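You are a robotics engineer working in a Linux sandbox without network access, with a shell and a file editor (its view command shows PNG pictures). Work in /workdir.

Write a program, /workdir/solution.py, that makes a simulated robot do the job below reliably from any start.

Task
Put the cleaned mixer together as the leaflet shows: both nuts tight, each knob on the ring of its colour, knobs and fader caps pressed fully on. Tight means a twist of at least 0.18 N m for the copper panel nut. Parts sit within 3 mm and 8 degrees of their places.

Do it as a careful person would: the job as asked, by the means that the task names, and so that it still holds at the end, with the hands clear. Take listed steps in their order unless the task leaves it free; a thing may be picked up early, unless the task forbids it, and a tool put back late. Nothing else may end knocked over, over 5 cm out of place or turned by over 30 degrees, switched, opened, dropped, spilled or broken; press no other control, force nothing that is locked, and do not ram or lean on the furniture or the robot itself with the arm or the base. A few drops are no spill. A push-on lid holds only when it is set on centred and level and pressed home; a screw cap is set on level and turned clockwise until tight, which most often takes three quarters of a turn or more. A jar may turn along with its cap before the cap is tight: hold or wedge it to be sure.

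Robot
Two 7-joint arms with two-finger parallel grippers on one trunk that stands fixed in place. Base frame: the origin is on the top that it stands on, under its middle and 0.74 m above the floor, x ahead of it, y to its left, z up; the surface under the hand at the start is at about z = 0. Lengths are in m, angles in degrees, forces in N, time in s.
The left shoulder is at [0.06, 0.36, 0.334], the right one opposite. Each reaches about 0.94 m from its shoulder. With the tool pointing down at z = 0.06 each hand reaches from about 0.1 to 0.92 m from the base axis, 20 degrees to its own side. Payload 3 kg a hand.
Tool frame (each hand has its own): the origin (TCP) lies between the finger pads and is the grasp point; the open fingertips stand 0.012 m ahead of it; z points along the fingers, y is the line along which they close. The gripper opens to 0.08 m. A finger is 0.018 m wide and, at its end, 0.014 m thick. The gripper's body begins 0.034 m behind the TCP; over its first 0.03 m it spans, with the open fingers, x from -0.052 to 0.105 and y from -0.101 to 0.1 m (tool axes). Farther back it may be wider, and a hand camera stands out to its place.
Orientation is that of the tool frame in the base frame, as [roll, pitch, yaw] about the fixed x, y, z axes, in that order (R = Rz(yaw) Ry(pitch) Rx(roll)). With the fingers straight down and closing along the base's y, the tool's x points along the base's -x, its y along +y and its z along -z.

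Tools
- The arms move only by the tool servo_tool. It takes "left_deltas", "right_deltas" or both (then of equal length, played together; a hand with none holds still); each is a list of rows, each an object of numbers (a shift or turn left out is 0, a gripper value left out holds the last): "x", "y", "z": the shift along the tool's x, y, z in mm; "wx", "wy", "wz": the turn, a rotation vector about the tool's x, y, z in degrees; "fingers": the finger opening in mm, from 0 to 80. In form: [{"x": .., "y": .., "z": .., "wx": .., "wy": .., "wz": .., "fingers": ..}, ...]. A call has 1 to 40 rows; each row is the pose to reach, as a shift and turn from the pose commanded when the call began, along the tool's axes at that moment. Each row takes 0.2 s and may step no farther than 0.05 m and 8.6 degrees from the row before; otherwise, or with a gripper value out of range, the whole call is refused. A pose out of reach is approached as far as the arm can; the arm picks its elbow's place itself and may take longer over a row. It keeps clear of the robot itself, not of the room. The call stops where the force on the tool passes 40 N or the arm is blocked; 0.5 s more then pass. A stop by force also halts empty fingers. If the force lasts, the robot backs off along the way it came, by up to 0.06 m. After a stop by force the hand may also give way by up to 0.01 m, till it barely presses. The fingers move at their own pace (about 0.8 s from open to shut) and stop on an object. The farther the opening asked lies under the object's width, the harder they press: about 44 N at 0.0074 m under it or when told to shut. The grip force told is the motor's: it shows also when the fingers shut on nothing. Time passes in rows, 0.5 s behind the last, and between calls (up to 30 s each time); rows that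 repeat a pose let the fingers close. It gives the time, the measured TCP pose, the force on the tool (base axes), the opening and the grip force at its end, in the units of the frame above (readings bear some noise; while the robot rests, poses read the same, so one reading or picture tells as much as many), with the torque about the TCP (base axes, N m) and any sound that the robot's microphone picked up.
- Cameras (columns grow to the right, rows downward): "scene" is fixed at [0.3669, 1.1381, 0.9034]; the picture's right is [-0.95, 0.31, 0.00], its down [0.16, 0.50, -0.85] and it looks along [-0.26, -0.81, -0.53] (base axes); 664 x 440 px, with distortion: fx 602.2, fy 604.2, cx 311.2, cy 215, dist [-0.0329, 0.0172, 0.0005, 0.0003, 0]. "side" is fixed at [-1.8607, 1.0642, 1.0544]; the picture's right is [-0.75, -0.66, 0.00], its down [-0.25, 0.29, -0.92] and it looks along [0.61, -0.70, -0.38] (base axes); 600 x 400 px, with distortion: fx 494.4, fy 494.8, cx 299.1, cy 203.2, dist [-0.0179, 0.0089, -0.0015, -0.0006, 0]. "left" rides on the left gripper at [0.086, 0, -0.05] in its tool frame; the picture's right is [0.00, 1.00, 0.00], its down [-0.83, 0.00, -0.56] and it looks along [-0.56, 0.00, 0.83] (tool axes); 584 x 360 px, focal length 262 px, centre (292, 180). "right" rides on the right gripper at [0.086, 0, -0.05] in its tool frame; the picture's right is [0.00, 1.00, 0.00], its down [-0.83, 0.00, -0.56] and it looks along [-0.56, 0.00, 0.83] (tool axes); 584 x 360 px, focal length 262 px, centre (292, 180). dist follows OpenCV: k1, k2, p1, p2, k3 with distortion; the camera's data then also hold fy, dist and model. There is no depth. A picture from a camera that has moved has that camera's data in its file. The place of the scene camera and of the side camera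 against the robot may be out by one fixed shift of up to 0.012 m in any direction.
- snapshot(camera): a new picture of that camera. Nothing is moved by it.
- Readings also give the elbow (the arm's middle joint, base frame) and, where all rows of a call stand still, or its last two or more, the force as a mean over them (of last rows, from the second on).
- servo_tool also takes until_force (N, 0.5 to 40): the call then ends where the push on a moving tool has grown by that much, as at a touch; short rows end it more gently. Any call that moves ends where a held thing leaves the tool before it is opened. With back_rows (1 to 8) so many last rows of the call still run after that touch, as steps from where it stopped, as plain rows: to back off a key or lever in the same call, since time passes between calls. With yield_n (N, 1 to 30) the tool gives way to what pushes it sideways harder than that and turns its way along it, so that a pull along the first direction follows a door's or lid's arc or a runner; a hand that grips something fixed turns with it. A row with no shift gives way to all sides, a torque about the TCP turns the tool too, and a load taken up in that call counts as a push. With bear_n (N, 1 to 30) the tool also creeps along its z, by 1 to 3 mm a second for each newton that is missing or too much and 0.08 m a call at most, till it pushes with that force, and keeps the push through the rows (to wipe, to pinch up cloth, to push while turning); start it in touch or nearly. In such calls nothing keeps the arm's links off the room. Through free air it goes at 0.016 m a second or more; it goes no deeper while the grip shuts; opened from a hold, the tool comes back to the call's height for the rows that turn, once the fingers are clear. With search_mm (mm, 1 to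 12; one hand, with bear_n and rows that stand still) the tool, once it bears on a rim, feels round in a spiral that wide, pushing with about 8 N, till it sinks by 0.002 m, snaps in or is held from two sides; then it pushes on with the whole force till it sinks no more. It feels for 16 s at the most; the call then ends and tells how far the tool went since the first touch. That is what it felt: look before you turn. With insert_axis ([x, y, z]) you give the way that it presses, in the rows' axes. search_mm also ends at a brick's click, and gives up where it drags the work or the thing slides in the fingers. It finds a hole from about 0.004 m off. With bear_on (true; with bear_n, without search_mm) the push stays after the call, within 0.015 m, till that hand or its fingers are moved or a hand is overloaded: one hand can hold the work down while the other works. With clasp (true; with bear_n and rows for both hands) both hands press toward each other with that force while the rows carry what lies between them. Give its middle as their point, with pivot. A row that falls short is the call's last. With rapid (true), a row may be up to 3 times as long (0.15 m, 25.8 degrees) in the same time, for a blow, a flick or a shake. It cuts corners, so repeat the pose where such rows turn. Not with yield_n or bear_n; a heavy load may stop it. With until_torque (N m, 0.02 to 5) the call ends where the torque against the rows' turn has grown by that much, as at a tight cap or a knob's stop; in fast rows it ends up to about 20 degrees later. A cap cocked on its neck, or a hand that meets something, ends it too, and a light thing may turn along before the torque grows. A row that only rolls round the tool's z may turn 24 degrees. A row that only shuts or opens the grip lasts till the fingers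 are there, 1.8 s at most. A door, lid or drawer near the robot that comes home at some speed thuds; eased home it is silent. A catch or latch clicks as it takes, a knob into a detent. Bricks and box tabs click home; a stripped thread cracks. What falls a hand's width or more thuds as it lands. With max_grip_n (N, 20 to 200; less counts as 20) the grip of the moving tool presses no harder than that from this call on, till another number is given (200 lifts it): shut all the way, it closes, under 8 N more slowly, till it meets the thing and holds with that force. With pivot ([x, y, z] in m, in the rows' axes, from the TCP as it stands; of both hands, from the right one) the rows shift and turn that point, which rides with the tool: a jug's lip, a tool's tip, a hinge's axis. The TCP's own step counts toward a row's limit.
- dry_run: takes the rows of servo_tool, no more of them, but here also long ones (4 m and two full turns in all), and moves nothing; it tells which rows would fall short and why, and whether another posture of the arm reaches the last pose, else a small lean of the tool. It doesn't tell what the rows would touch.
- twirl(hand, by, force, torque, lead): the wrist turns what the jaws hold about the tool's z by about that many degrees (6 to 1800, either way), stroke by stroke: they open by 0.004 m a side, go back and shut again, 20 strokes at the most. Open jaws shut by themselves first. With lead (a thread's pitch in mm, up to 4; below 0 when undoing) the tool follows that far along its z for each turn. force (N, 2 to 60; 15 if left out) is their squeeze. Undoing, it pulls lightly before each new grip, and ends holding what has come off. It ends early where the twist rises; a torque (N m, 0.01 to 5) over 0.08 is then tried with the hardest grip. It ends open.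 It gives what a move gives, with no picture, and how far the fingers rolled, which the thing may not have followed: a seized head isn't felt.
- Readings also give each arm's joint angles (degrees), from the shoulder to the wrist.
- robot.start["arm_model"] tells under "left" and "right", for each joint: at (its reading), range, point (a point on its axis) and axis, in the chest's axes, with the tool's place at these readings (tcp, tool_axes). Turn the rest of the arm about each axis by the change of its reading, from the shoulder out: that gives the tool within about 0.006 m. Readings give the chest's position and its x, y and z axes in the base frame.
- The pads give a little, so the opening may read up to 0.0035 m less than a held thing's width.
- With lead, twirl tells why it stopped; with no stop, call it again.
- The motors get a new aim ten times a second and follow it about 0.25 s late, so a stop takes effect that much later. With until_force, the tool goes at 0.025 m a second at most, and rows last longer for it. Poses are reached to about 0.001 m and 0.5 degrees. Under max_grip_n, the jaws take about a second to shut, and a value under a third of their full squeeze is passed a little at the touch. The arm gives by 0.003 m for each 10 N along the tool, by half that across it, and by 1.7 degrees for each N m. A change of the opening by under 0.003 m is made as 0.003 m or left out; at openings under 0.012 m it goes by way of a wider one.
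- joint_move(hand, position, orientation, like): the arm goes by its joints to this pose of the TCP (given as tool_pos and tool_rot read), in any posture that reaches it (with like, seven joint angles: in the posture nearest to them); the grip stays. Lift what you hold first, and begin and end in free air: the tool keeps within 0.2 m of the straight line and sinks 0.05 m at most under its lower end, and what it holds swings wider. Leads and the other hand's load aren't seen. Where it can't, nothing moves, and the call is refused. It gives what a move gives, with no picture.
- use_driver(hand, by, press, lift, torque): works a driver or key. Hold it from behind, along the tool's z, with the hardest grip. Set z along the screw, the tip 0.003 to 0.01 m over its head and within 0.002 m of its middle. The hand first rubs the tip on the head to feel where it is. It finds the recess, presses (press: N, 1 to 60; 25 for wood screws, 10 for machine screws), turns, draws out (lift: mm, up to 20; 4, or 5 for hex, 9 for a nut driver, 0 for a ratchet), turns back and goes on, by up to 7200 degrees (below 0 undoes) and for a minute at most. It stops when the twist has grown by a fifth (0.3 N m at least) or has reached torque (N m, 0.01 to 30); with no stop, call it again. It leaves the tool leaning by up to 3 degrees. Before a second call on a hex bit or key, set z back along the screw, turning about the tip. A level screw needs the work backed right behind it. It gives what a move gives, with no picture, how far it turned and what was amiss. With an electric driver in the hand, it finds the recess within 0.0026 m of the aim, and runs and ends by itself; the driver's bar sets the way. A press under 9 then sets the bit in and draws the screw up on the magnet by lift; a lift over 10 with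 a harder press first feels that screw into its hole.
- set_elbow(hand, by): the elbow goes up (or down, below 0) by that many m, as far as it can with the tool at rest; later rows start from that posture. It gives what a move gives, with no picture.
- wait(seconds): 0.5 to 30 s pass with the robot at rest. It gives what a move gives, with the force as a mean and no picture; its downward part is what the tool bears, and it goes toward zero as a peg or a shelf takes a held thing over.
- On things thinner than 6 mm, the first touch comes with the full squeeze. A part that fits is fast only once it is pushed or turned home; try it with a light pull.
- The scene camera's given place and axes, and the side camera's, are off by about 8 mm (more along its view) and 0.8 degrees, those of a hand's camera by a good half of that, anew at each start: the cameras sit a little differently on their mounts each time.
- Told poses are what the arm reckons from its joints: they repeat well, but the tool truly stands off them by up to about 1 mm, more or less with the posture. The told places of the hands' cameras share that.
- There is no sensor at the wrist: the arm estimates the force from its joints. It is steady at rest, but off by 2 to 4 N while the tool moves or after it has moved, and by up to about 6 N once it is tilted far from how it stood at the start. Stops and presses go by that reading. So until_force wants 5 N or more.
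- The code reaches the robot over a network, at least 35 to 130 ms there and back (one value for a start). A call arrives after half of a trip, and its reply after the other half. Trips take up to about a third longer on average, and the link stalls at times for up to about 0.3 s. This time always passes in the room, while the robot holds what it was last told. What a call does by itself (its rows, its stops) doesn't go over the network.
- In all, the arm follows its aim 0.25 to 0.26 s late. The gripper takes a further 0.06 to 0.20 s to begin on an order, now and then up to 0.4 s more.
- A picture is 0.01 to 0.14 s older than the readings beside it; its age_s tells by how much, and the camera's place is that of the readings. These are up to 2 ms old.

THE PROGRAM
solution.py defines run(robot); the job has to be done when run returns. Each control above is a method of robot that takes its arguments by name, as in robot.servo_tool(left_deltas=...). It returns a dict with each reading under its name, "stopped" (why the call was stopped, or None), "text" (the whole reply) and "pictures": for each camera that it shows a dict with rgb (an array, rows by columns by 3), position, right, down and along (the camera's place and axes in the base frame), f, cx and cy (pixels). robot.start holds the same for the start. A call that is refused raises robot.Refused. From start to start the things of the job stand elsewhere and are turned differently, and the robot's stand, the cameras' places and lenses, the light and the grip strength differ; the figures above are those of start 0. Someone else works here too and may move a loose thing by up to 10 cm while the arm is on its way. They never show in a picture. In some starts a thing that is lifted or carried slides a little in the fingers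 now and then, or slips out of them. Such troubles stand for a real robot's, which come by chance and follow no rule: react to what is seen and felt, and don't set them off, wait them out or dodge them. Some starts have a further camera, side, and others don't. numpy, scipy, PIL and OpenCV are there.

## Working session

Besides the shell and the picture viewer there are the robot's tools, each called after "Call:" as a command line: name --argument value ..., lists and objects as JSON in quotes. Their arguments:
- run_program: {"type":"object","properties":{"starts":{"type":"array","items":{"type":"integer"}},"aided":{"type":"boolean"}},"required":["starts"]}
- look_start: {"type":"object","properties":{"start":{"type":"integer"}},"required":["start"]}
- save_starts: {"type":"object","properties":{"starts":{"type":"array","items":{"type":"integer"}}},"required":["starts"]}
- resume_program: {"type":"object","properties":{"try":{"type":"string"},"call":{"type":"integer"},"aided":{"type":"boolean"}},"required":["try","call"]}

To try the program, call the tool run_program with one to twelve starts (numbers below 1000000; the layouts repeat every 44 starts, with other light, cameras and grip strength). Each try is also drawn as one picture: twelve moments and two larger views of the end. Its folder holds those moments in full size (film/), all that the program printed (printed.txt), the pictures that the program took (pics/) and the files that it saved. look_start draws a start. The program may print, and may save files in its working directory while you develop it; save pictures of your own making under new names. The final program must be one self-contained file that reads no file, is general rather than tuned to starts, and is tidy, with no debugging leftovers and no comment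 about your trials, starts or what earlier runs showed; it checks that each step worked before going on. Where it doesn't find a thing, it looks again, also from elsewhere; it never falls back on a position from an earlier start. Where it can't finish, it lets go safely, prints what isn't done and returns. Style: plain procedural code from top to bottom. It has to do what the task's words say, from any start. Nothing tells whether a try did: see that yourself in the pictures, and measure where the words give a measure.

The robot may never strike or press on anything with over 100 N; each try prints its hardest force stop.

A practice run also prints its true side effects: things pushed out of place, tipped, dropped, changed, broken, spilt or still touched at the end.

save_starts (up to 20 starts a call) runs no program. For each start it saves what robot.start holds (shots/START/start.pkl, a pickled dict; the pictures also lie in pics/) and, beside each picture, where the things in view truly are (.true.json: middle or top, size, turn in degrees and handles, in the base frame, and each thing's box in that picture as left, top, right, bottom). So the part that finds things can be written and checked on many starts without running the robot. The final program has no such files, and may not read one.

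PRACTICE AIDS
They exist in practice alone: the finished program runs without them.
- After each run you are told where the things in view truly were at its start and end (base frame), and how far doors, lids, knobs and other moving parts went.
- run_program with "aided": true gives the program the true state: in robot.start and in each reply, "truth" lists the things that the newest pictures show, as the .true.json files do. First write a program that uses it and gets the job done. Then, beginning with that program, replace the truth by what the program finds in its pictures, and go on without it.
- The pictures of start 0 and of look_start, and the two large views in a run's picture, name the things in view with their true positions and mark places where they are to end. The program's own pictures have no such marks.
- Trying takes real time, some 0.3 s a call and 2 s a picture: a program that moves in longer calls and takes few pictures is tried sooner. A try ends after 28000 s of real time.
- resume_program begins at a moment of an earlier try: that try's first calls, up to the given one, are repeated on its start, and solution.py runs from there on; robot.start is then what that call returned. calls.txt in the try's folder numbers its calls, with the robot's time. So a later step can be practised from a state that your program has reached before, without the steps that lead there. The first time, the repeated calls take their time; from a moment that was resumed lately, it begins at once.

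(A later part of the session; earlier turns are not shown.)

```bash
cd /workdir && cat src/60_travel.py src/70_find.py
```

```text
# ------------------------------------------------------------------ getting about

def lattice(x, y, z, step):
    """Points that fill three ranges in mm."""
    axes = [np.linspace(low, high, int(np.ceil((high - low) / step)) + 1) for low, high in (x, y, z)]
    return np.stack(np.meshgrid(*axes), -1).reshape(-1, 3) * MM


PALM = np.vstack([lattice((-22, 22), (-102, 102), (-34, -34), 8), lattice((-52, -52), (-17, 17), (-82, -45), 10),
                  lattice((-44, -28), (-17, 17), (-45, -45), 10), lattice((30, 100), (-14, 14), (-49, -49), 10),
                  lattice((112, 112), (-14, 14), (-68, -68), 10)] +
                 [lattice((x, x), (-102, 102), (z, z), 12) for x, z in ((-28, -60), (28, -60), (-33, -100), (33, -100))])
FINGER = np.vstack([lattice((-9, 9), (0, 14), (12, 12), 4.7), lattice((-9, 9), (0, 14), (0, 0), 7),
                    lattice((-10, 10), (5, 19), (-10, -10), 7), lattice((-11, 11), (12, 26), (-20, -20), 7)])
RELAXED = [-41, -23, 0, 150, 0, 52, -21]        # joint angles of a parked arm
TUCKED = [20, -38, -58, 148, -36, 62, 8]        # the same, with its shoulder turned out of the other arm's way
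BALL = 0.072 * unit([p for p in lattice((-3, 3), (-3, 3), (-3, 0), 1) if np.abs(p).max() > 2.5 * MM])


def hull(width, kind=None, held=None):
    """Points on the hand, and on the thing that it holds, in the tool's frame."""
    finger = FINGER + (0, width / 2, 0)
    return np.vstack([PALM, finger, finger * (1, -1, 1)] + ([apply(held, p) for p in BODY[kind]] if kind else []))


def wrist_points(hand, T):
    """The middles of the last joint and of the wrist, and how far the wrist is from the shoulder."""
    shoulder, back = np.array([0.06, 0.36 * SIDE[hand], 0.334]), apply(T, (0, 0, -0.207))
    wrist = back + 0.088 * unit(np.cross(T[:3, 2], np.cross(shoulder - back, T[:3, 2])))
    return back, wrist, norm(wrist - shoulder)


def clearance(hand, T, points, heights):
    back, wrist, _ = wrist_points(hand, T)
    return headroom(heights, np.vstack([apply(T, points), back + BALL, wrist + BALL]))


def strain(hand, T):
    """How awkward the pose is for the arm: 0 for easy, 1 and more for hopeless."""
    stretch, hand_points = wrist_points(hand, T)[2], apply(T, PALM)
    column = min(norm(from_shoulder(h, hand_points.T).T).min() for h in HANDS)
    return max(0, (0.27 - stretch) / 0.08, (stretch - 0.66) / 0.05, (0.115 - column) / 0.022,
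               (abs(wrist_at(hand, T) + 45) - 120) / 35)


def kept_out(hand, T):
    """The pose pushed away from both arms' columns, to where the tool can turn as it likes."""
    for column, least in ((OTHER[hand], 0.24), (hand, 0.33)):
        out = from_shoulder(column, T[:3, 3])
        T = pose((*(unit(out) * max(0, least - norm(out))), 0)) @ T
    return T


def route(hand, start, goal, points, heights, margin=0.014):
    """Poses from above the start to above the goal that pass round the columns and over everything else."""
    keys = [start]
    if np.greater(gap(start, goal), (0.08, 20)).any():
        keys += [kept_out(hand, T) for T in path(hand, kept_out(hand, start), [kept_out(hand, goal)], 0.035)]
        keys.insert(1, kept_out(hand, start))
    poses = [start]
    for key in keys[1:] + [goal]:
        if np.greater(gap(poses[-1], key), (2 * MM, 1)).any() or key is goal:
            poses += path(hand, poses[-1], [key], 0.035)
    levels = np.array([T[2, 3] + margin - clearance(hand, T, points, heights) for T in poses])
    levels = [max(levels[max(0, k - 2):k + 3].max(), T[2, 3]) for k, T in enumerate(poses)]
    return [raised(T, z - T[2, 3]) for T, z in zip(poses, levels)]


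def skyline(without=None):
    """The height map for travel: generous, and above any loose part that has not been seen."""
    return np.maximum(relief(0.014, [without]), 0.04)


def back_away(robot, hand):
    """Frees a hand that has stopped short: upwards, and outwards from a column that is near."""
    out = min((from_shoulder(h, tool(hand)[:3, 3]) for h in HANDS), key=norm)
    rise(robot, hand, 0.03)
    if norm(out) < 0.28:
        move(robot, {hand: pose((*(0.06 * unit(out)), 0.01)) @ tool(hand)}, 0.005, until_force=10)


def park_pose(hand):
    return downward((0.36, 0.62 * SIDE[hand], 0.28), 20 * SIDE[hand])


def is_parked(hand):
    return gap(tool(hand), park_pose(hand))[0] < 0.08


def off_posture(hand, joints):
    return np.abs(np.subtract(NOW[hand + '_joint angles'], joints)).max() > 30


def unwind(robot, hand, joints):
    """Takes the arm by its joints to its parking place, in that posture."""
    goal = park_pose(hand)
    angles = Rotation.from_matrix(goal[:3, :3]).as_euler('xyz', degrees=True)
    try:
        NOW.update(robot.joint_move(hand=hand, position=goal[:3, 3].tolist(), orientation=angles.tolist(), like=joints))
    except robot.Refused:
        pass


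def park(robot, hand):
    """Takes the hand out of the way; tells whether it got there."""
    for attempt in range(4):
        if is_parked(hand):
            break
        poses = route(hand, tool(hand), park_pose(hand), hull(opening(hand)), skyline())
        if move(robot, {hand: raised(poses[0], 0.02)}, 0.025) or move(robot, {hand: poses[1:]}, 0.045):
            note('parking stopped', hand, show(tool(hand)))
            back_away(robot, hand)
            if attempt and not rise(robot, hand, max(0, 0.2 - tool(hand)[2, 3])):
                unwind(robot, hand, RELAXED)
        elif off_posture(hand, RELAXED):
            unwind(robot, hand, RELAXED)
    return is_parked(hand)


def make_way(robot, hand, goals):
    """Gets the other arm out of this hand's way to the goals; tells whether it is."""
    other = OTHER[hand]
    if not park(robot, other):
        return False
    if min(norm(from_shoulder(other, T[:3, 3])) for T in goals) < 0.25 and off_posture(other, TUCKED):
        unwind(robot, other, TUCKED)
    if is_parked(hand) and off_posture(hand, RELAXED):
        unwind(robot, hand, RELAXED)
    return True


def travel(robot, hand, goal, thing=None, held=None, fingers=None):
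    """Takes the hand to the goal, or straight above it; returns why it stopped short, or None."""
    if not make_way(robot, hand, [goal]):
        return 'the other arm is in the way'
    kind = thing and thing['kind']
    margin = {'panel': 0.04, 'card': 0.022}.get(kind, 0.014)        # a long thing may tip in the fingers on the way
    poses = route(hand, tool(hand), goal, hull(max(opening(hand), fingers or 0), kind, held), skyline(thing), margin)
    stop = poses[0][2, 3] > tool(hand)[2, 3] + 8 * MM and move(robot, {hand: poses[0]}, 0.025)
    stop = stop or move(robot, {hand: poses[1:]}, 0.04, fingers)
    if stop: note('travel stopped', hand, short(stop), show(tool(hand)), 'goal', show(goal))
    if stop:
        back_away(robot, hand)
    return stop or None


def can_follow(robot, hand, stops):
    """Whether the arm can go from stop to stop, coming down to each from above and rising from it again."""
    if not make_way(robot, hand, stops):
        return False
    poses, start, heights = [], tool(hand), skyline()
    for stop in stops:
        way = route(hand, start, raised(stop, 0.06), hull(0.04), heights)
        poses += way[:-1:int(np.ceil(len(way) / (40 // len(stops) - 4)))] + [way[-1]]
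        poses += [raised(stop, height) for height in (0.03, 0, 0.075)]
        start = poses[-1]
    try:
        reply = robot.dry_run(**{hand + '_deltas': rows_for(hand, poses)})
    except robot.Refused:
        return False
    if 'every row' not in reply['text']: note('  dry run fails', hand, [show(T) for T in stops], extra_text(reply)[:150])
    return 'every row' in reply['text']


# ------------------------------------------------------------------ finding things

SURE = 0.33         # the agreement from which a small part counts as seen
MEASURED = {}       # per hand: the pose of the case as that hand sees it


def hand_for(xyz):
    return 'left' if xyz[1] > 0 else 'right'


def view_of(robot, hand, target, distance, yaw=0, pitch=25):
    travel(robot, hand, viewpoint(target, distance, yaw, pitch), fingers=0.08)
    return look(robot, hand)


def note_layout(views):
    """Takes the work board, the leaflet and the panel's strips from the first views; tells whether they show them."""
    rough, score = max((match(view, CASE, BOARD_Z + RAIL_Z)[0] for view in views), key=lambda r: r[1])
    panel = next((T for T in (panel_in(view, PANEL_Z) for view in views) if T is not None), None)
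    note('layout', show(rough), score, panel is not None and show(panel))
    if score < 0.55 or panel is None:
        return False
    board = level_at(case_near(views, rough)[0], BOARD_Z + RAIL_Z)
    if MEASURED and gap(board, SCENE['case'])[0] < 0.015:
        board = SCENE['case']
    SCENE.update(board=board, leaflet=leaflet_in(views, board), rest=level_at(panel, PANEL_Z))
    note('board', show(board), 'leaflet', show(SCENE['leaflet']))
    return True


def find_layout(robot):
    """Finds the case, the leaflet and the panel roughly; gives the views, or None."""
    move(robot, {hand: pose((-0.08, 0, 0.03)) @ tool(hand) for hand in HANDS})
    views = []
    for left, right, pitch in ((0.14, -0.32, 20), (0.33, -0.1, 26), (0.05, -0.45, 14)):
        move(robot, {hand: viewpoint((0.44, y, 0), 0.37, 0, pitch) for hand, y in zip(HANDS, (left, right))}, fingers=0.08)
        views += [look(robot, hand) for hand in HANDS]
        if note_layout(views):
            SCENE.update(case=SCENE['board'], panel={'kind': 'panel', 'pose': SCENE['rest']})
            return views
    return None


def find_panel(robot, hand):
    """Looks for the panel round where it was last."""
    centre = SCENE['panel']['pose'][:3, 3]
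    for distance, yaw, pitch in ((0.28, 0, 28), (0.36, -25, 20), (0.36, 25, 30)):
        view = view_of(robot, hand, centre, distance, yaw, pitch)
        for z in (centre[2], PANEL_Z, BOARD_Z + RIM_Z + 0.01, BOARD_Z + PLATE, 0.04):
            T = panel_in(view, z)
            if T is not None:
                SCENE['panel']['pose'] = T
                return True
    return False


def calibrate(robot, hand):
    """Finds how the hand's camera sits, by viewing the panel from four sides."""
    for attempt in range(4):
        panel = SCENE['panel']['pose']
        facing = bearing(hand, panel[:3, 3]) + 8 * attempt
        views = []
        for yaw, pitch, aside in ((0, 15, 0.045), (-60, 5, -0.045), (-120, 25, 0.045), (55, 10, -0.045)):
            yaw = facing + SIDE[hand] * yaw
            views.append(view_of(robot, hand, panel[:3, 3] + SIDE[hand] * aside * turn('z', yaw)[:, 1], 0.21, yaw, pitch))
        result = mount_from(views, panel)
        if result:
            MOUNT[hand], SCENE['panel']['pose'] = result
            return True
        find_panel(robot, hand)
    return False


def find_mixer(robot, hand):
    """Looks for the mixer from further off, in case it has been moved."""
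    view = view_of(robot, hand, SCENE['case'][:3, 3], 0.3)
    model, height = (PANEL, SEAT_Z['panel']) if is_fitted('panel', (0, 0)) else (CASE, 0)
    T, share = case_near([view], raised(match(view, model, BOARD_Z + RAIL_Z + height)[0][0], -height))
    note('mixer found', show(T), round(share, 2))
    if share > 0.7:
        note_case(T)


def measure_case(robot, hand):
    """Measures where the open case stands, as exactly as this hand can tell."""
    for height in (0.12, 0.15, 0.1):
        fits = []
        for y in (-0.04, 0.04):
            travel(robot, hand, SCENE['case'] @ downward((0, y, height), 0, 8), fingers=0.08)
            fits.append(case_near([look(robot, hand)], SCENE['case']))
        (A, B), shares = zip(*fits)
        note('measured', hand, show(A), show(B), np.round(shares, 2))
        if min(shares) > (0.5 if SCENE['fitted'] else 0.8) and gap(A, B)[0] < 4 * MM:
            MEASURED[hand] = A @ nudge(six_of(inv(A) @ B) / 2)
            note_case(MEASURED[hand])
            return True
        find_mixer(robot, hand)
    return False


def add_cards(view, levels=(BOARD_Z,)):
    """Brings the list of loose cards up to date with what the view shows."""
    for card in list(SCENE['cards']):
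        if visible(view, apply(card['pose'], CARD['edges'][:, :3])).mean() > 0.9 and card_near(view, card['pose']) is None:
            forget(card)
    for z in levels:
        for rough, score in match(view, CARD, z + PCB, 5):
            T = card_near(view, rough) if score > 0.35 else None
            if T is not None and all(gap(T, card['pose'])[0] > 0.015 for card in SCENE['cards'] + SCENE['fitted']):
                SCENE['cards'].append({'kind': 'card', 'pose': T})
    note('cards', [show(c['pose']) for c in SCENE['cards']])


def find_cards(robot, near, count=1):
    """Looks for loose cards, first near the place given and then all over the board."""
    board = apply(SCENE['board'], [(0, y, 0) for y in (-0.3, -0.05, -0.5, 0.25)])
    for target, yaw, pitch in [(near, 0, 28)] + [(p, yaw, pitch) for yaw, pitch in ((0, 30), (25, 15)) for p in board]:
        add_cards(view_of(robot, hand_for(target), (*target[:2], BOARD_Z), 0.3, yaw, pitch), (BOARD_Z, BOARD_Z + RIM_Z - 0.01))
        if len(SCENE['cards']) >= count:
            return True
    return False


def support(part, views):
    """How well the views that show its place bear the part out, the nearer ones counting more."""
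    votes = [(agreement(view, part), norm(eye(view)[:3, 3] - part['pose'][:3, 3]) ** -2) for view in views]
    votes = [vote for vote in votes if vote[0] is not None]
    return np.average([v for v, _ in votes], weights=[w for _, w in votes]) if votes else None


def add_parts(views, z=0.015, sought=None):
    """Brings the list of small loose parts up to date with what the views show on a level.
    A part that was taken for something else may turn out to be of the kind sought."""
    kinds = {kind for kind, place in SMALL_STEPS if not is_fitted(kind, place) and (z < 0.02 or kind == sought)}
    for part in list(SCENE['loose']):
        if support(part, views) is not None and support(part, views) < 0.1:
            forget(part)
    heights, options = relief(without=SCENE['loose']), []
    sighted = [(score, kind, place, view) for view in views for kind in sorted(kinds) for score, place in spots(view, kind, z)]
    for _, kind, place, view in sorted(sighted, key=lambda spot: -spot[0]):
        level = ground(heights, place) + 0.009
        place = on_level(view, project(view, place), level)
        taken = (loose(kind) if kind == sought else SCENE['loose']) + [p for p in options if p['kind'] == kind]
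        if abs(level - z) > 0.016 or min(norm(from_shoulder(hand, place)) for hand in HANDS) < 0.1 \
                or apply(inv(SCENE['leaflet']), place)[0] > -0.01 or any(norm((p['pose'][:3, 3] - place)[:2]) < 0.014 for p in taken):
            continue
        part = {'kind': kind, 'pose': pose(place), 'views': views}
        if (support(part, views) or 0) > -0.25:
            fit_part(part, views, heights)
            part['sure'] = support(part, views) or 0
            options.append(part)
    for part in sorted(options, key=lambda p: -p['sure']):
        rivals = [p for p in SCENE['loose'] if gap(part['pose'], p['pose'])[0] < 0.014]
        haunted = any(gap(part['pose'], ghost)[0] < 0.012 for ghost in SCENE['ghosts'])
        if part['sure'] > (0.6 if haunted else SURE) and all(part['kind'] == sought != p['kind'] and p['sure'] < part['sure'] + 0.1 for p in rivals):
            for rival in rivals:
                forget(rival)
            SCENE['loose'].append(part)
            note('  found', part['kind'], show(part['pose']), round(part['sure'], 2))
        elif part['sure'] > 0.2: note('  rejected', part['kind'], show(part['pose']), round(part['sure'], 2))


def survey(robot, sought=None, yaw=0, pitch=30, x=0.24):
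    """Looks over the strip in front of the mixer."""
    views = []
    for hand, ys in (('left', (0.3, 0.08)), ('right', (-0.14, -0.36))):
        views += [view_of(robot, hand, (x, y, 0), 0.3, SIDE[hand] * yaw, pitch) for y in ys]
    add_parts(views, sought=sought)


def look_round(robot, kind, place):
    """Looks for small parts round a place, and for one of the kind on the panel too."""
    hand, target = hand_for(place), (np.clip(place[0], 0.22, 0.46), place[1], 0.02)
    views = [view_of(robot, hand, target, 0.27, yaw, pitch) for yaw, pitch in ((-15, 32), (15, 18))]
    for z in (0.015, SCENE['panel']['pose'][2, 3] + 0.009):
        add_parts(views, z, kind)


def find_part(robot, kind, near):
    """Searches for a small part of the kind, further and further afield."""
    beside = apply(SCENE['board'], [(0, y, 0) for y in (0, -0.25, 0.25, -0.48)])
    for search, arguments in [(look_round, [near]), (survey, [20, 24, 0.22])] + [(look_round, [p]) for p in beside]:
        search(robot, kind, *arguments)
        if loose(kind):
            return True
    return False


def part_near(view, part):
    """A small part's pose from a close view, or None if it isn't there. If it was missed like this before
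    and then plainly seen again from further off, that pose holds."""
    before = part['pose']
    part['views'] = [view] + (part['views'] if (agreement(view, part) or 0) > 0.1 else [])
    fit_part(part, part['views'], relief(without=SCENE['loose']))
    sure = agreement(view, part) or 0
    options = []
    if part['kind'] == 'nut' and abs(part['pose'][2, 2]) > 0.99:
        options = NUT_FACES.items()
    elif part['kind'] != 'cap' and part['pose'][2, 2] > 0.99:
        options = [(0, MARK[part['kind']])]
    best = 0.7
    for angle, face in options:
        T, share = fit([view], face, pose(part['pose'][:3, 3]), (3, 3, 0.1, 0.1, 0.1, 0.1), (5, 3, 2))
        note('  face', angle, round(share, 2), (T - part['pose'])[:2, 3] / MM, 'tilt was %.0f' % tilt_of(part['pose']))
        if share > best:
            part['pose'], sure, best = pose(T[:3, 3], turn('x', angle)), 1, share
    note('  agreement', round(sure, 2))
    if sure < (0.15 if part['sure'] > 0.45 else SURE):
        part['pose'] = before
        return before if part.get('seen again') and part['sure'] > 0.5 else None
    part['sure'] = max(part['sure'], sure)
    return part['pose']


def inspect(robot, hand, thing):
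    """Has a close look at a thing and corrects its pose; tells whether it is there."""
    view = look(robot, hand)
    if thing['kind'] == 'panel':
        T, share = fit([view], PANEL, thing['pose'], FREE)
        T = T if share > 0.75 else None
    else:
        T = card_near(view, thing['pose']) if thing['kind'] == 'card' else part_near(view, thing)
    note('inspect', thing['kind'], T is not None and show(T), check(thing['kind'], T if T is not None else thing['pose']))
    if T is not None:
        thing['pose'] = T
    return T is not None
```

```bash
cd /workdir && cat src/80_handle.py src/99_run.py
```

```text
# ------------------------------------------------------------------ taking hold and letting go

PITCHES = np.array([0, 15, -15, 25, -24, 34, -28, 41, 45, 48, 52])
PITCHED = np.array([downward((0, 0, 0), 0, pitch)[:3, :3] for pitch in PITCHES])
SYMMETRY = {'card': 360, 'panel': 360, 'nut': 5, 'blue': 5, 'white': 5, 'cap': 180}
STROKE = 90     # degrees that a nut is turned at a time


def tool_at_seat(hand, kind, held, seat):
    options = [seat @ pose(rot=turn('z', angle)) @ inv(held) for angle in range(0, 360, SYMMETRY[kind])]
    wanted = yaw_of(seat) + (STROKE / 2 if kind == 'nut' else 0)
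    return min(options, key=lambda T: abs(wrap(lean_and_roll(T)[1] - wanted)) + 0.1 * abs(wrist_at(hand, T) + 45))


def set_down_costs(kind, held):
    """For each pitch of the tool: how far from upright the held part would come to rest, as a cost."""
    turns = PITCHED @ held[:3, :3]
    leaning, quarters = lean(kind, turns), np.round(np.arccos(np.clip(turns[:, 2, 2], -1, 1)) / (np.pi / 2))
    return np.where(leaning < 25, 100 * quarters + 2 * leaning + 0.2 * np.abs(PITCHES), 1000)


def large_grasps(thing):
    """A card is held by its middle pot and the panel by a handle, over its centre of mass."""
    if thing['kind'] == 'card':
        holds = [(abs(pitch) * 2 + yaw / 20, 14, downward((WHITE_X * MM, 0, (15 + abs(pitch) / 8) * MM), yaw, pitch))
                 for yaw in (0, 180) for pitch in (0, 14, -14)]
    else:
        holds = [(yaw / 4 - y / 10, 9, downward((0, y * MM, 24 * MM), yaw)) for yaw in (0, 180) for y in (92.5, -92.5)]
    return [{'cost': cost, 'tool': thing['pose'] @ hold, 'held': inv(hold), 'width': width * MM, 'opening': 0.03,
             'lift': 0.5 * MM, 'straight': True} for cost, width, hold in holds]


def small_grasps(part):
    """Straight from above, the part can be put on at once; held in any other way, it is first stood up elsewhere."""
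    kind, P, grasps = part['kind'], part['pose'], []
    axis = P[:3, np.argmin(np.abs(P[2, :3])) if kind == 'cap' else 2]
    first = np.degrees(np.arctan2(axis[1], axis[0])) if abs(axis[2]) < 0.95 else 0
    for yaw in first + np.arange(0, 360, 15):
        across = turn('z', yaw)[:, 1]
        gripped = squared(kind, P, across)
        skew = gap(P, gripped)[1]
        span, width = (np.ptp(SKIN[kind][:, :3] @ (across @ T[:3, :3])) for T in (P, gripped))
        for pitch in PITCHES if skew < 35 else ():
            middle = downward(P[:3, 3], yaw, pitch) @ pose((0, 0, -7.5 * MM))
            later = set_down_costs(kind, inv(middle) @ gripped)[(PITCHES > -28) & (PITCHES < 52)].min()
            for shift, play in ((0, 11), (0, 6), (4, 9), (-4, 9), (8, 9), (-8, 9)):
                T = middle @ pose((shift * MM, 0, 0))
                straight = tilt_of(P) < 5 and skew < 5 and pitch == 0 and shift == 0
                cost = 4 * (11 - play) + (0.5 * width / MM if straight else 100 + later + 0.3 * abs(pitch) + 1.5 * skew + 0.75 * shift ** 2)
                grasps.append({'cost': cost, 'tool': T, 'held': inv(T) @ gripped, 'width': width - MM, 'opening': span + play * MM,
                               'lift': P[2, 3] - 1.5 * MM - apply(T, FINGER)[:, 2].min(), 'straight': straight})
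    return grasps


def effort(hand, T):
    """The cost of taking that hand to T."""
    return 50 * strain(hand, T) + 8 * is_parked(hand) + 0.08 * abs(wrist_at(hand, T) - wrist_at(hand, tool(hand))) + \
        0.1 * gap(tool(hand), T)[1] * (norm((tool(hand) - T)[:2, 3]) < 0.04)


def first_feasible(robot, options, thing, seat=None):
    """The cheapest option that has room and that the arm can follow. An option may be lifted a little for room."""
    heights, failed = relief(2 * MM, [thing]), thing.setdefault('failed', [])
    ranked = [(option['cost'] + effort(hand, option['tool']), hand, option) for option in options if option['cost'] < 1000 for hand in option.get('hands', HANDS)]
    tries = 0
    for _, hand, option in sorted(ranked, key=lambda r: r[0]):
        points = hull(option['opening'])
        lift = max(0, 2 * MM - clearance(hand, option['tool'], points, heights))
        stops = [raised(option['tool'], lift)]
        alike = [T for h, T in failed if h == hand and np.less(gap(T, stops[0]), (0.015, 8)).all()]
        if lift > option['lift'] or any(strain(hand, stops[0]) > strain(hand, T) - 0.1 for T in alike):
            continue
        if seat is not None and option['straight']:
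            stops.append(tool_at_seat(hand, thing['kind'], option['held'], seat))
            if clearance(hand, stops[1], points, heights) < 0 and thing['kind'] in ('card', 'panel'):
                continue
        if max(strain(hand, T) for T in stops) >= 1:
            continue
        if can_follow(robot, hand, stops):
            return dict(option, hand=hand, tool=stops[0], held=inv(stops[0]) @ option['tool'] @ option['held'])
        failed.append((hand, stops[0]))
        tries += 1
        if tries > 80:
            break
    return None


def pick_up(robot, thing, seat):
    """Takes hold of the thing. Gives the grasp, or else why not: 'blocked', 'gone' or 'missed'."""
    looked, empty = None, False
    for _ in range(6):
        grasp = first_feasible(robot, (small_grasps if thing['kind'] in SKIN else large_grasps)(thing), thing, seat)
        if grasp is None:
            note('no grasp for', thing['kind'], show(thing['pose']))
            return 'blocked'
        hand, T = grasp['hand'], grasp['tool']
        note('grasp', thing['kind'], hand, describe(T), 'straight' if grasp['straight'] else 'move', 'cost %d' % grasp['cost'], 'open %.0f' % (grasp['opening'] / MM))
        if looked != hand or norm((tool(hand) - T)[:2, 3]) > 0.03 or gap(tool(hand), T)[1] > 32:
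            if travel(robot, hand, raised(T, 0.06), fingers=0.06):
                thing['failed'].append((hand, T))
            elif inspect(robot, hand, thing):
                looked = hand
            else:
                return 'gone'
            continue
        move(robot, {hand: raised(T, tool(hand)[2, 3] - T[2, 3])}, 0.02, grasp['opening'])
        if lower(robot, hand, T, 0.005) < 3 * MM and norm((tool(hand) - T)[:2, 3]) < 3 * MM:
            actual = inv(tool(hand)) @ T @ grasp['held']
            actual[1, 3] = grasp['held'][1, 3]
            grip(robot, hand, 0)
            note('gripped %.1f for %.1f' % (opening(hand) / MM, grasp['width'] / MM), NOW[hand + '_gripper_force'], 'off', (tool(hand) - T)[:3, 3] / MM)
            if abs(opening(hand) - grasp['width']) < (2.5 if grasp['straight'] else 8) * MM:
                return dict(grasp, held=actual)
            empty = not holding(hand)
            grip(robot, hand, grasp['opening'])
        else:
            thing['failed'].append((hand, T))
        rise(robot, hand, 0.06)
        if empty:
            return 'gone'
        looked = None
    return 'missed'


def carry(robot, grasp, thing, goal):
    """Takes the held thing to above the tool's goal; tells whether it got there."""
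    for _ in range(2):
        stop = travel(robot, grasp['hand'], goal, thing, grasp['held'])
        if not stop or not still_held(robot, grasp):
            break
    return not stop and still_held(robot, grasp)


def still_held(robot, grasp):
    if abs(opening(grasp['hand']) - grasp['width']) > 2.5 * MM:
        NOW.update(robot.wait(seconds=0.5))
    return holding(grasp['hand'])


def let_go(robot, grasp, play=9 * MM):
    hand = grasp['hand']
    grip(robot, hand, opening(hand) + play, max_grip_n=200)
    rise(robot, hand, 0.045)


def free_places(part, room, radius):
    """Places on the board near the part, with that much room round them and that far from the arms' columns."""
    free = cv2.distanceTransform(np.uint8(relief(without=[part]) < BOARD_Z + 3 * MM), cv2.DIST_L2, 3) * MM
    places = apply(SCENE['board'], lattice((-165, 45), (-360, 360), (0, 0), 30))
    column = np.min([norm(from_shoulder(hand, places.T).T) for hand in HANDS], 0)
    costs = 100 * norm(places - part['pose'][:3, 3]) + 1500 * (np.maximum(room - ground(free, places), 0) + np.maximum(radius - column, 0))
    return [(costs[k], places[k]) for k in np.argsort(costs)[:8]]


def set_down(robot, grasp, part):
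    """Puts a small part down where there is room, as near to upright as the hand can turn it."""
    hand, held, kind, options = grasp['hand'], grasp['held'], part['kind'], []
    rise(robot, hand, 0.04)
    for pitch, cost in zip(PITCHES, set_down_costs(kind, held)):
        for place_cost, place in free_places(part, *((0.13, 0.33) if cost > 90 or abs(pitch) > 30 else (0.06, 0.3))) if cost < 1000 else ():
            for yaw in range(-180, 180, 30):
                T = downward((0, 0, 0), yaw, pitch)
                offset = np.r_[(T @ held)[:2, 3], apply(T @ held, BODY[kind][0])[:, 2].min()]
                options.append({'cost': cost + 0.3 * place_cost, 'tool': pose(np.r_[place[:2], BOARD_Z] - offset) @ T, 'held': held,
                                'opening': opening(hand) + 0.014, 'lift': 5 * MM, 'hands': [hand]})
    part['failed'] = []
    for _ in range(3):
        option = holding(hand) and first_feasible(robot, options, part)
        if option:
            note('set down', kind, describe(option['tool']), 'cost %d' % option['cost'])
            if carry(robot, grasp, part, raised(option['tool'], 0.03)):
                lower(robot, hand, option['tool'], 0.003, 0.5 * MM)
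                break
            part['failed'].append((hand, option['tool']))
    else:
        put_under(robot, grasp, part)
    part.update(pose=squared(kind, tool(hand) @ held, UP), views=[], failed=[], sure=1, handled=True)
    arrived = holding(hand)
    let_go(robot, grasp, 0.014)
    return arrived


def put_under(robot, grasp, thing):
    """Lowers a held thing straight down till it rests on something."""
    hand = grasp['hand']
    if holding(hand):
        T = tool(hand)
        lower(robot, hand, raised(T, -apply(T, hull(opening(hand), thing['kind'], grasp['held']))[:, 2].min()), 0.003)


# ------------------------------------------------------------------ the job

def prepare(robot):
    """Finds the large things and calibrates both cameras; tells whether that worked."""
    views = find_layout(robot)
    if views is None or not all(calibrate(robot, hand) and measure_case(robot, hand) for hand in HANDS):
        return False
    note_layout(views)
    for view in views:
        add_cards(view)
    return True


def fit_small_parts(robot):
    """Fits the nuts, knobs and caps, looks them over and fits again what has come off; gives what is not on."""
    TAG[0] = 'survey'
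    if not SCENE['loose']: # dev
        survey(robot)
    for _ in range(2):
        for kind, place in SMALL_STEPS:
            if not is_fitted(kind, place): checkpoint('step%d' % SMALL_STEPS.index((kind, place)))
            if not is_fitted(kind, place) and not fit_small(robot, kind, place):
                return [step for step in SMALL_STEPS if not is_fitted(*step)]
        checkpoint('final')
        TAG[0] = 'final'
        views = view_mixer(robot, 'left')
        missing = [(kind, place) for kind, place in SMALL_STEPS if not is_on(views, kind, place)]
        if not missing:
            break
        SCENE['fitted'] = [thing for thing in SCENE['fitted'] if (thing['kind'], thing['place']) not in missing]
        SCENE['loose'] = []
    return missing


def assemble(robot):
    """Does the leaflet's steps in their order; gives a list of what is not done."""
    if not MEASURED and not prepare(robot):
        return ['the case and the panel were not found, so nothing is fitted']
    checkpoint('cards')
    if not fit_cards(robot):
        return ['not all cards are in, so the panel, nuts, knobs and caps are off']
    checkpoint('panel')
    if not is_fitted('panel', (0, 0)) and not fit_panel(robot):
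        return ['the panel is not seated, so the nuts, knobs and caps are off']
    checkpoint('survey')
    return [f'the {NAMES[kind]} at {place} mm is not on' for kind, place in fit_small_parts(robot)]


def withdraw(robot):
    """Sets down whatever a hand still holds and takes both hands away from the work."""
    for hand in HANDS:
        if holding(hand):
            lower(robot, hand, raised(tool(hand), 0.013 - tool(hand)[2, 3]), 0.003)
            let_go(robot, {'hand': hand}, 0.014)
    for hand in HANDS:
        if 'case' in SCENE:
            park(robot, hand)


def run(robot):
    NOW.update(robot.start)
    MOUNT.update(left=np.eye(4), right=np.eye(4))
    for state in (SCENE, MEASURED, HEARD, DOUBTS):
        state.clear()
    SCENE.update(cards=[], loose=[], fitted=[], ghosts=[])
    robot = begin(robot)
    try:
        undone = assemble(robot)
    except Exception as error:
        note(traceback.format_exc())
        undone = [f'the work broke off with {len(SCENE["fitted"])} of 15 parts fitted: {error!r}']
    withdraw(robot)
    print('Not done: ' + '; '.join(undone + DOUBTS) if undone + DOUBTS else 'The mixer is put together.')
    note('END', undone, DOUBTS)
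    dump()
```

```bash
cd /workdir && cat src/85_large.py src/90_small.py
```

```text
# ------------------------------------------------------------------ cards and panel

def check_hold(robot, grasp, thing):
    """Measures how a card or the panel hangs in the fingers; tells whether it was seen."""
    hand, model = grasp['hand'], MODEL[thing['kind']]
    view, expected = look(robot, hand), tool(hand) @ grasp['held']
    T, share = fit([view], model, expected, (3, 3, 3, 5, 5, 3), (8, 5, 3, 2))
    if share < 0.8:
        starts = [tool(hand) @ pose((x, 0, z), turn('y', angle)) @ grasp['held']
                  for x in (-4 * MM, 4 * MM) for z in (0, 5 * MM) for angle in (0, -8, 8, -16, 16)]
        starts += [tool(hand) @ pose(rot=turn('x', angle)) @ grasp['held'] for angle in (-5, 5, -10, 10)]
        T, share = max([(T, share)] + [fit([view], model, S, (5, 3, 5, 5, 8, 3), (10, 8, 5, 3, 2)) for S in starts], key=lambda r: r[1])
    note('in hand', six_of(inv(expected) @ T) * [1000, 1000, 1000, 57.3, 57.3, 57.3], round(share, 2), check(thing['kind'], T))
    if share > 0.45:
        grasp['held'] = inv(tool(hand)) @ T
    return share > 0.45


def hover(robot, grasp, thing, seat):
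    """Brings the held card or panel level and square, just over its seat, until a last look finds it so."""
    hand = grasp['hand']
    for _ in range(4):
        if not still_held(robot, grasp) or not check_hold(robot, grasp, thing):
            return False
        goal = raised(seat, 0.025) @ inv(grasp['held'])
        if tilt_of(goal @ pose(rot=DOWN)) > 28:
            return False
        if np.less(gap(tool(hand), goal), (2.5 * MM, 1)).all():
            return not settle(robot, hand, goal)
        move(robot, {hand: raised(goal, max(0, tool(hand)[2, 3] - goal[2, 3]))}, 0.01)
        lower(robot, hand, goal, 0.005)
    return False


def lower_into(robot, grasp, thing, seat):
    """Takes the held card or panel to its seat and lets it down onto it; tells whether it is down."""
    hand = grasp['hand']
    for shift in ((0, 0), (0, 0), (1, 1), (-1, -1), (1, -1), (-1, 1)):
        move(robot, {hand: raised(tool(hand), 0.035)}, 0.008)
        if not still_held(robot, grasp):
            return False
        check_hold(robot, grasp, thing)
        aim = seat @ pose((*np.multiply(shift, 0.8 * MM), 0))
        if not carry(robot, grasp, thing, raised(aim, 0.025) @ inv(grasp['held'])) or not hover(robot, grasp, thing, aim):
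            return False
        goal = aim @ inv(grasp['held'])
        lower(robot, hand, raised(goal, 0.017), 0.004)
        height = lower(robot, hand, goal, MM, 3 * MM)
        note('down to %.1f' % (height / MM))
        if height < 2.5 * MM or not holding(hand):
            return still_held(robot, grasp)
    return False


def give_back(robot, grasp, thing):
    """Lays the panel on its strips again, or a card where it was taken from; if it has slipped, notes where."""
    hand = grasp['hand']
    if holding(hand):
        rise(robot, hand, 0.03)
        check_hold(robot, grasp, thing)
        place = SCENE['rest'] if thing['kind'] == 'panel' else squared('cap', thing['pose'], UP)
        if place[2, 3] < PANEL_Z + 0.003 and carry(robot, grasp, thing, raised(place, 0.03) @ inv(grasp['held'])):
            check_hold(robot, grasp, thing)
            goal = place @ inv(grasp['held'])
            move(robot, {hand: raised(goal, tool(hand)[2, 3] - goal[2, 3])}, 0.01)
            lower(robot, hand, goal, 0.002, 3 * MM)
        else:
            put_under(robot, grasp, thing)
    T = tool(hand) @ grasp['held']
    thing['pose'] = raised(T, min(0, ground(relief(without=[thing]), T[:3, 3]) + 0.002 - T[2, 3]))
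    let_go(robot, grasp, 0.016)


def is_seated(robot, hand, thing, seat):
    """Looks whether the card or panel lies in its seat, and notes its pose."""
    model = MODEL[thing['kind']]
    for distance, pitch in ((0.17 if thing['kind'] == 'card' else 0.21, 20), (0.2, 30)):
        T, share = fit([view_of(robot, hand, seat[:3, 3], distance, 0, pitch)], model, seat, (10, 10, 5, 5, 5, 5))
        worst = norm(apply(T, model['edges'][:, :3]) - apply(seat, model['edges'][:, :3])).max()
        note('seated?', thing['kind'], show(T), 'seat', show(seat), round(share, 2), 'worst %.1f' % (worst / MM), check(thing['kind'], T))
        thing['pose'] = T if share > 0.6 else seat
        if share > 0.6 and worst < 3.5 * MM:
            return True
    return False


def fit_card(robot, place):
    near = apply(SCENE['board'], (0, -0.3, 0))
    for _ in range(8):
        if not SCENE['cards'] and not find_cards(robot, near):
            return False
        card = min(SCENE['cards'], key=lambda c: c.get('trouble', 0) + gap(c['pose'], SCENE['case'])[0])
        grasp = pick_up(robot, card, seat_on(SCENE['case'], 'card', place))
        if isinstance(grasp, dict):
            hand = grasp['hand']
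            seat = seat_on(MEASURED[hand], 'card', place)
            if lower_into(robot, grasp, card, seat):
                let_go(robot, grasp, 0.016)
                if is_seated(robot, hand, card, seat):
                    note_fitted(card, place)
                    return True
            else:
                give_back(robot, grasp, card)
            check_cards(robot, hand)
        near = card['pose'][:3, 3]
        card.update(trouble=card.get('trouble', 0) + (grasp == 'blocked'), failed=[])
        if grasp != 'blocked':
            forget(card)
            find_cards(robot, near, len(SCENE['cards']) + 1)
    return False


def check_cards(robot, hand):
    """After a mishap: measures the case again, and counts a card that has left its pins as loose."""
    before = MEASURED[hand]
    measure_case(robot, hand)
    MEASURED[OTHER[hand]] = MEASURED[hand] @ inv(before) @ MEASURED[OTHER[hand]]
    for card in SCENE['fitted']:
        if not is_seated(robot, hand, card, seat_on(MEASURED[hand], 'card', card['place'])):
            forget(card)
            SCENE['cards'].append(card)


def fit_cards(robot):
    for _ in range(7):
        empty = [(0, y) for y in reversed(CHANNELS) if not is_fitted('card', (0, y))]
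        if not empty or not fit_card(robot, empty[0]):
            return not empty
    return False


def fit_panel(robot):
    """Seats the panel. If it won't go on, it is laid aside again while the cards are checked."""
    panel = SCENE['panel']
    for _ in range(8):
        aside = gap(panel['pose'], SCENE['case'])[0] > 0.2
        grasp = pick_up(robot, panel, seat_on(SCENE['case'], 'panel', (0, 0)))
        if isinstance(grasp, dict):
            hand = grasp['hand']
            seat = seat_on(MEASURED[hand], 'panel', (0, 0))
            if aside and lower_into(robot, grasp, panel, seat):
                let_go(robot, grasp, 0.02)
                if is_seated(robot, hand, panel, seat):
                    note_fitted(panel, (0, 0))
                    return True
            else:
                give_back(robot, grasp, panel)
        panel['failed'] = []
        if not find_panel(robot, hand_for(panel['pose'][:3, 3] + (0, 0.1, 0))):
            return False
        if isinstance(grasp, dict) and gap(panel['pose'], SCENE['case'])[0] > 0.2:
            check_cards(robot, hand)
            if not fit_cards(robot):
                return False
    return False


# ------------------------------------------------------------------ nuts, knobs and caps

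TIGHT = 0.2         # N m
NUT_GRIP = 32       # N; at this squeeze the fingers slip round a nut before they overtighten it
NUT_OPENING = 31 * MM
ON_TOP = {'nut': 10 * MM, 'blue': 7.5 * MM, 'white': 7.5 * MM, 'cap': 5 * MM}       # a part that rests higher has not gone on
PROBES = sorted(((1.5 * (x + y % 2 / 2) * MM, 1.3 * y * MM, 0) for x in range(-2, 3) for y in range(-2, 3)),
                key=lambda p: np.hypot(0.8 * p[0], p[1]) - 0.01 * p[0])[:19]                      # spots to try, in the tool's frame
DOUBTS = []         # what is on, but not surely tight or home


def check_small_hold(view, grasp, part):
    """Corrects how high a small part sits in the fingers; tells whether it is still about where it was gripped."""
    expected = view['tool'] @ grasp['held']
    T, share = fit([view], MARK[part['kind']], expected, (0.3, 0.3, 3, 0.1, 0.1, 0.1))
    sunk = (expected - T)[2, 3]
    LOG[-1].update(held=grasp['held'], kind=part['kind'])
    note('in hand', part['kind'], (T - expected)[:3, 3] / MM, round(share, 2), check(part['kind'], T))
    if share < 0.4 or not -2 * MM < sunk < 3.5 * MM:
        return False
    grasp['held'] = inv(view['tool']) @ T
    return True


def aim_small(robot, grasp, part, place):
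    """Takes the held part over its place and looks at both; gives the tool's pose for the part home, or None."""
    hand, kind = grasp['hand'], part['kind']
    if not carry(robot, grasp, part, raised(tool_at_seat(hand, kind, grasp['held'], seat_on(SCENE['case'], kind, place)), 0.03)):
        return None
    view = look(robot, hand)
    held = apply(inv(SCENE['case']), (tool(hand) @ grasp['held'])[:3, 3]) + np.outer((-0.6, 0.6), SIZE[kind])
    case, share = fit([view], mixer_model([held]), SCENE['case'], (8, 8, 2, 0.3, 0.3, 3), (12, 8, 5, 3, 2))
    note('mixer', show(case), round(share, 2))
    grasp['mixer lost'] = share < 0.6
    if grasp['mixer lost'] or not check_small_hold(view, grasp, part):
        return None
    note_case(case)
    return tool_at_seat(hand, kind, grasp['held'], pose(seat_on(case, kind, place)[:3, 3], SCENE['case'][:3, :3]))


def twist(robot, hand, degrees, rows, **options):
    """Turns the tool clockwise; tells whether the torque stopped it."""
    reply = servo(robot, {hand: [{'wz': angle} for angle in np.linspace(0, degrees, rows + 1)[1:].tolist()]}, **options)
    return 'torque' in (reply['stopped'] or '')


def thread_takes(robot, hand):
    """Gives the nut its first stroke and tells, by a light pull, whether the thread has taken."""
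    move(robot, {hand: raised(tool(hand), -MM)}, MM)
    twist(robot, hand, STROKE, 8)
    start = tool(hand)
    move(robot, {hand: raised(start, 7 * MM)}, MM, until_force=7)
    note('pulled up %.1f' % ((tool(hand) - start)[2, 3] / MM))
    return (tool(hand) - start)[2, 3] < 4 * MM and holding(hand)


def bring_on(robot, grasp, part, place):
    """Lowers the held part onto its stud, shaft or lever, and tries round the spot while it lands on top.
    Gives the tool's pose for the part home, or None."""
    hand, kind = grasp['hand'], part['kind']
    for probes in (PROBES[:7], PROBES[:1] + PROBES[7:]):
        goal = aim_small(robot, grasp, part, place)
        if goal is None:
            return None
        settle(robot, hand, raised(goal, tool(hand)[2, 3] - goal[2, 3]))
        lower(robot, hand, raised(goal, 0.016), 0.004)
        for k, probe in enumerate(probes):
            aim = goal @ pose(probe)
            if k:
                clear = max(tool(hand)[2, 3] - goal[2, 3], ON_TOP[kind] + 2 * MM) + 2.5 * MM
                move(robot, {hand: [raised(tool(hand), goal[2, 3] + clear - tool(hand)[2, 3]), raised(aim, clear)]}, 0.01)
            height = lower(robot, hand, aim, MM, 4 * MM)
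            note('rests at %.1f' % (height / MM), np.array(probe[:2]) / MM)
            if not holding(hand):
                return None
            if height < ON_TOP[kind] and (kind != 'nut' or thread_takes(robot, hand)):
                return aim
    return None


def is_on(views, kind, place):
    """Whether the views show the top of a part of the kind at that place of the mixer."""
    seat = seat_on(SCENE['case'], kind, place)
    fits = [fit([view], MARK[kind], seat, (2, 2, 0.5, 0.1, 0.1, 2), (4, 3, 2)) for view in views]
    note('  on?', kind, place, [(round(share, 2), round(gap(T, seat)[0] / MM, 1)) for T, share in fits])
    return any(share > 0.5 and gap(T, seat)[0] < 3 * MM for T, share in fits)


def view_mixer(robot, hand):
    """Two views of the closed mixer, from which its pose is brought up to date."""
    views = [view_of(robot, hand, apply(SCENE['case'], (0.03, 0, 0.03)), 0.18, 0, pitch) for pitch in (30, 12)]
    case, share = fit(views, mixer_model(), SCENE['case'], (8, 8, 1, 0.3, 0.3, 3))
    note('mixer', show(case), round(share, 2))
    if share > 0.6:
        note_case(case)
    return views


def snapped(since):
    return any('snap' in sound for sound in HEARD[since:])


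def press_home(robot, grasp, part, place):
    """Puts a knob or cap on and presses till it snaps, if need be with the fingertips on its top."""
    hand, kind, since = grasp['hand'], part['kind'], len(HEARD)
    goal = bring_on(robot, grasp, part, place)
    if goal is None:
        return False
    for force in (20, 28, 30):
        if not snapped(since):
            servo(robot, {hand: [{}] * 5}, bear_n=force)
    note('pressed to %.1f' % ((tool(hand)[2, 3] - goal[2, 3]) / MM), HEARD[since:])
    let_go(robot, grasp)
    top = downward((goal @ grasp['held'])[:3, 3] + (0, 0, SIZE[kind][2] / 2 + 0.012), yaw_of(SCENE['case']))
    for force in (28, 34):
        if not snapped(since):
            move(robot, {hand: raised(top, 0.02)}, 0.02, 0)
            grip(robot, hand, 0)
            lower(robot, hand, top, 0.002, 3 * MM)
            move(robot, {hand: raised(top, -0.014)}, MM, until_force=force)
            note('fingertip press', HEARD[since:])
            rise(robot, hand, 0.04)
    if not snapped(since):
        if not is_on(view_mixer(robot, hand), kind, place):
            return False
        DOUBTS.append(f'the {NAMES[kind]} at {place} mm was not heard to snap home')
    return True


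def is_tight(robot, hand):
    """Takes the nut anew, arriving clockwise so that the wrist's friction is settled, and tries its torque."""
    servo(robot, {hand: [{'wz': angle} for angle in (-20, -40, -60, -55, -50)] + [{'wz': -50, 'fingers': 0}] * 3})
    tight = holding(hand) and twist(robot, hand, 50, 20, until_torque=TIGHT)
    grip(robot, hand, NUT_OPENING)
    return tight


def screw_on(robot, grasp, nut, place):
    """Puts a nut on its stud, runs it down the thread of about six turns and goes on till it is tight."""
    hand = grasp['hand']
    goal = bring_on(robot, grasp, nut, place)
    if goal is None:
        return False
    home = downward((goal @ grasp['held'])[:3, 3] + (0, 0, 7.5 * MM), yaw_of(SCENE['case']) - STROKE / 2)
    angles = np.linspace(0, -STROKE, 5).tolist()
    stroke = [{'wz': a} for a in angles[1:]] + [{'wz': a, 'fingers': 0} for a in angles[::-1]] + [{'fingers': NUT_OPENING / MM}]
    grip(robot, hand, NUT_OPENING)
    for k in range(14):
        settle(robot, hand, raised(home, max(0, 5 - k) * MM))
        servo(robot, {hand: stroke * (4 if k < 6 else 2)}, max_grip_n=NUT_GRIP)
        if k >= 6 and is_tight(robot, hand):
            note('tight at round', k)
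            break
    else:
        DOUBTS.append(f'the nut at {place} mm was not felt to be tight')
    let_go(robot, grasp, 4 * MM)
    return True


def clear_round(robot, part):
    """Takes away the nearest neighbour of a part that the hand cannot get at; tells whether there was one."""
    for other in sorted(SCENE['loose'], key=lambda p: gap(p['pose'], part['pose'])[0])[1:4]:
        grasp = gap(other['pose'], part['pose'])[0] < 0.11 and pick_up(robot, other, None)
        if isinstance(grasp, dict):
            set_down(robot, grasp, other)
            return True
    return False


def ease(part):
    column = min(norm(from_shoulder(hand, part['pose'][:3, 3])) for hand in HANDS)
    return part.get('trouble', 0) + 3 * (part['sure'] < 0.45) + tilt_of(part['pose']) / 360 - column


def fit_small(robot, kind, place):
    """Fits a loose part of the kind. One that lies or hangs awkwardly is first stood up on the board."""
    near = SCENE['case'][:3, 3] - (0.17, 0, 0)
    for _ in range(24):
        if not loose(kind) and not find_part(robot, kind, near):
            return False
        part = min(loose(kind), key=ease)
        TAG[0] = kind
        grasp = pick_up(robot, part, seat_on(SCENE['case'], kind, place))
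        near = part['pose'][:3, 3]
        if isinstance(grasp, dict):
            hand = grasp['hand']
            if grasp['straight'] and (screw_on if kind == 'nut' else press_home)(robot, grasp, part, place):
                note_fitted(part, place)
                return True
            standing = holding(hand) and set_down(robot, grasp, part)
            near = tool(hand)[:3, 3]
            if grasp.get('mixer lost'):
                find_mixer(robot, hand)
            if standing:
                continue
        if grasp in ('blocked', 'missed'):
            part.update(trouble=part.get('trouble', 0) + 1, failed=[])
            if any(not other.get('trouble') for other in loose(kind)) or (part['trouble'] == 1 and clear_round(robot, part)):
                continue
        note('lost', kind, 'near', near)
        if grasp == 'gone' and part.get('seen again'):
            SCENE['ghosts'].append(part['pose'])
        forget(part)
        look_round(robot, kind, near)
        for other in loose(kind):
            other['seen again'] = other.get('seen again') or gap(other['pose'], part['pose'])[0] < 8 * MM
    return False
```

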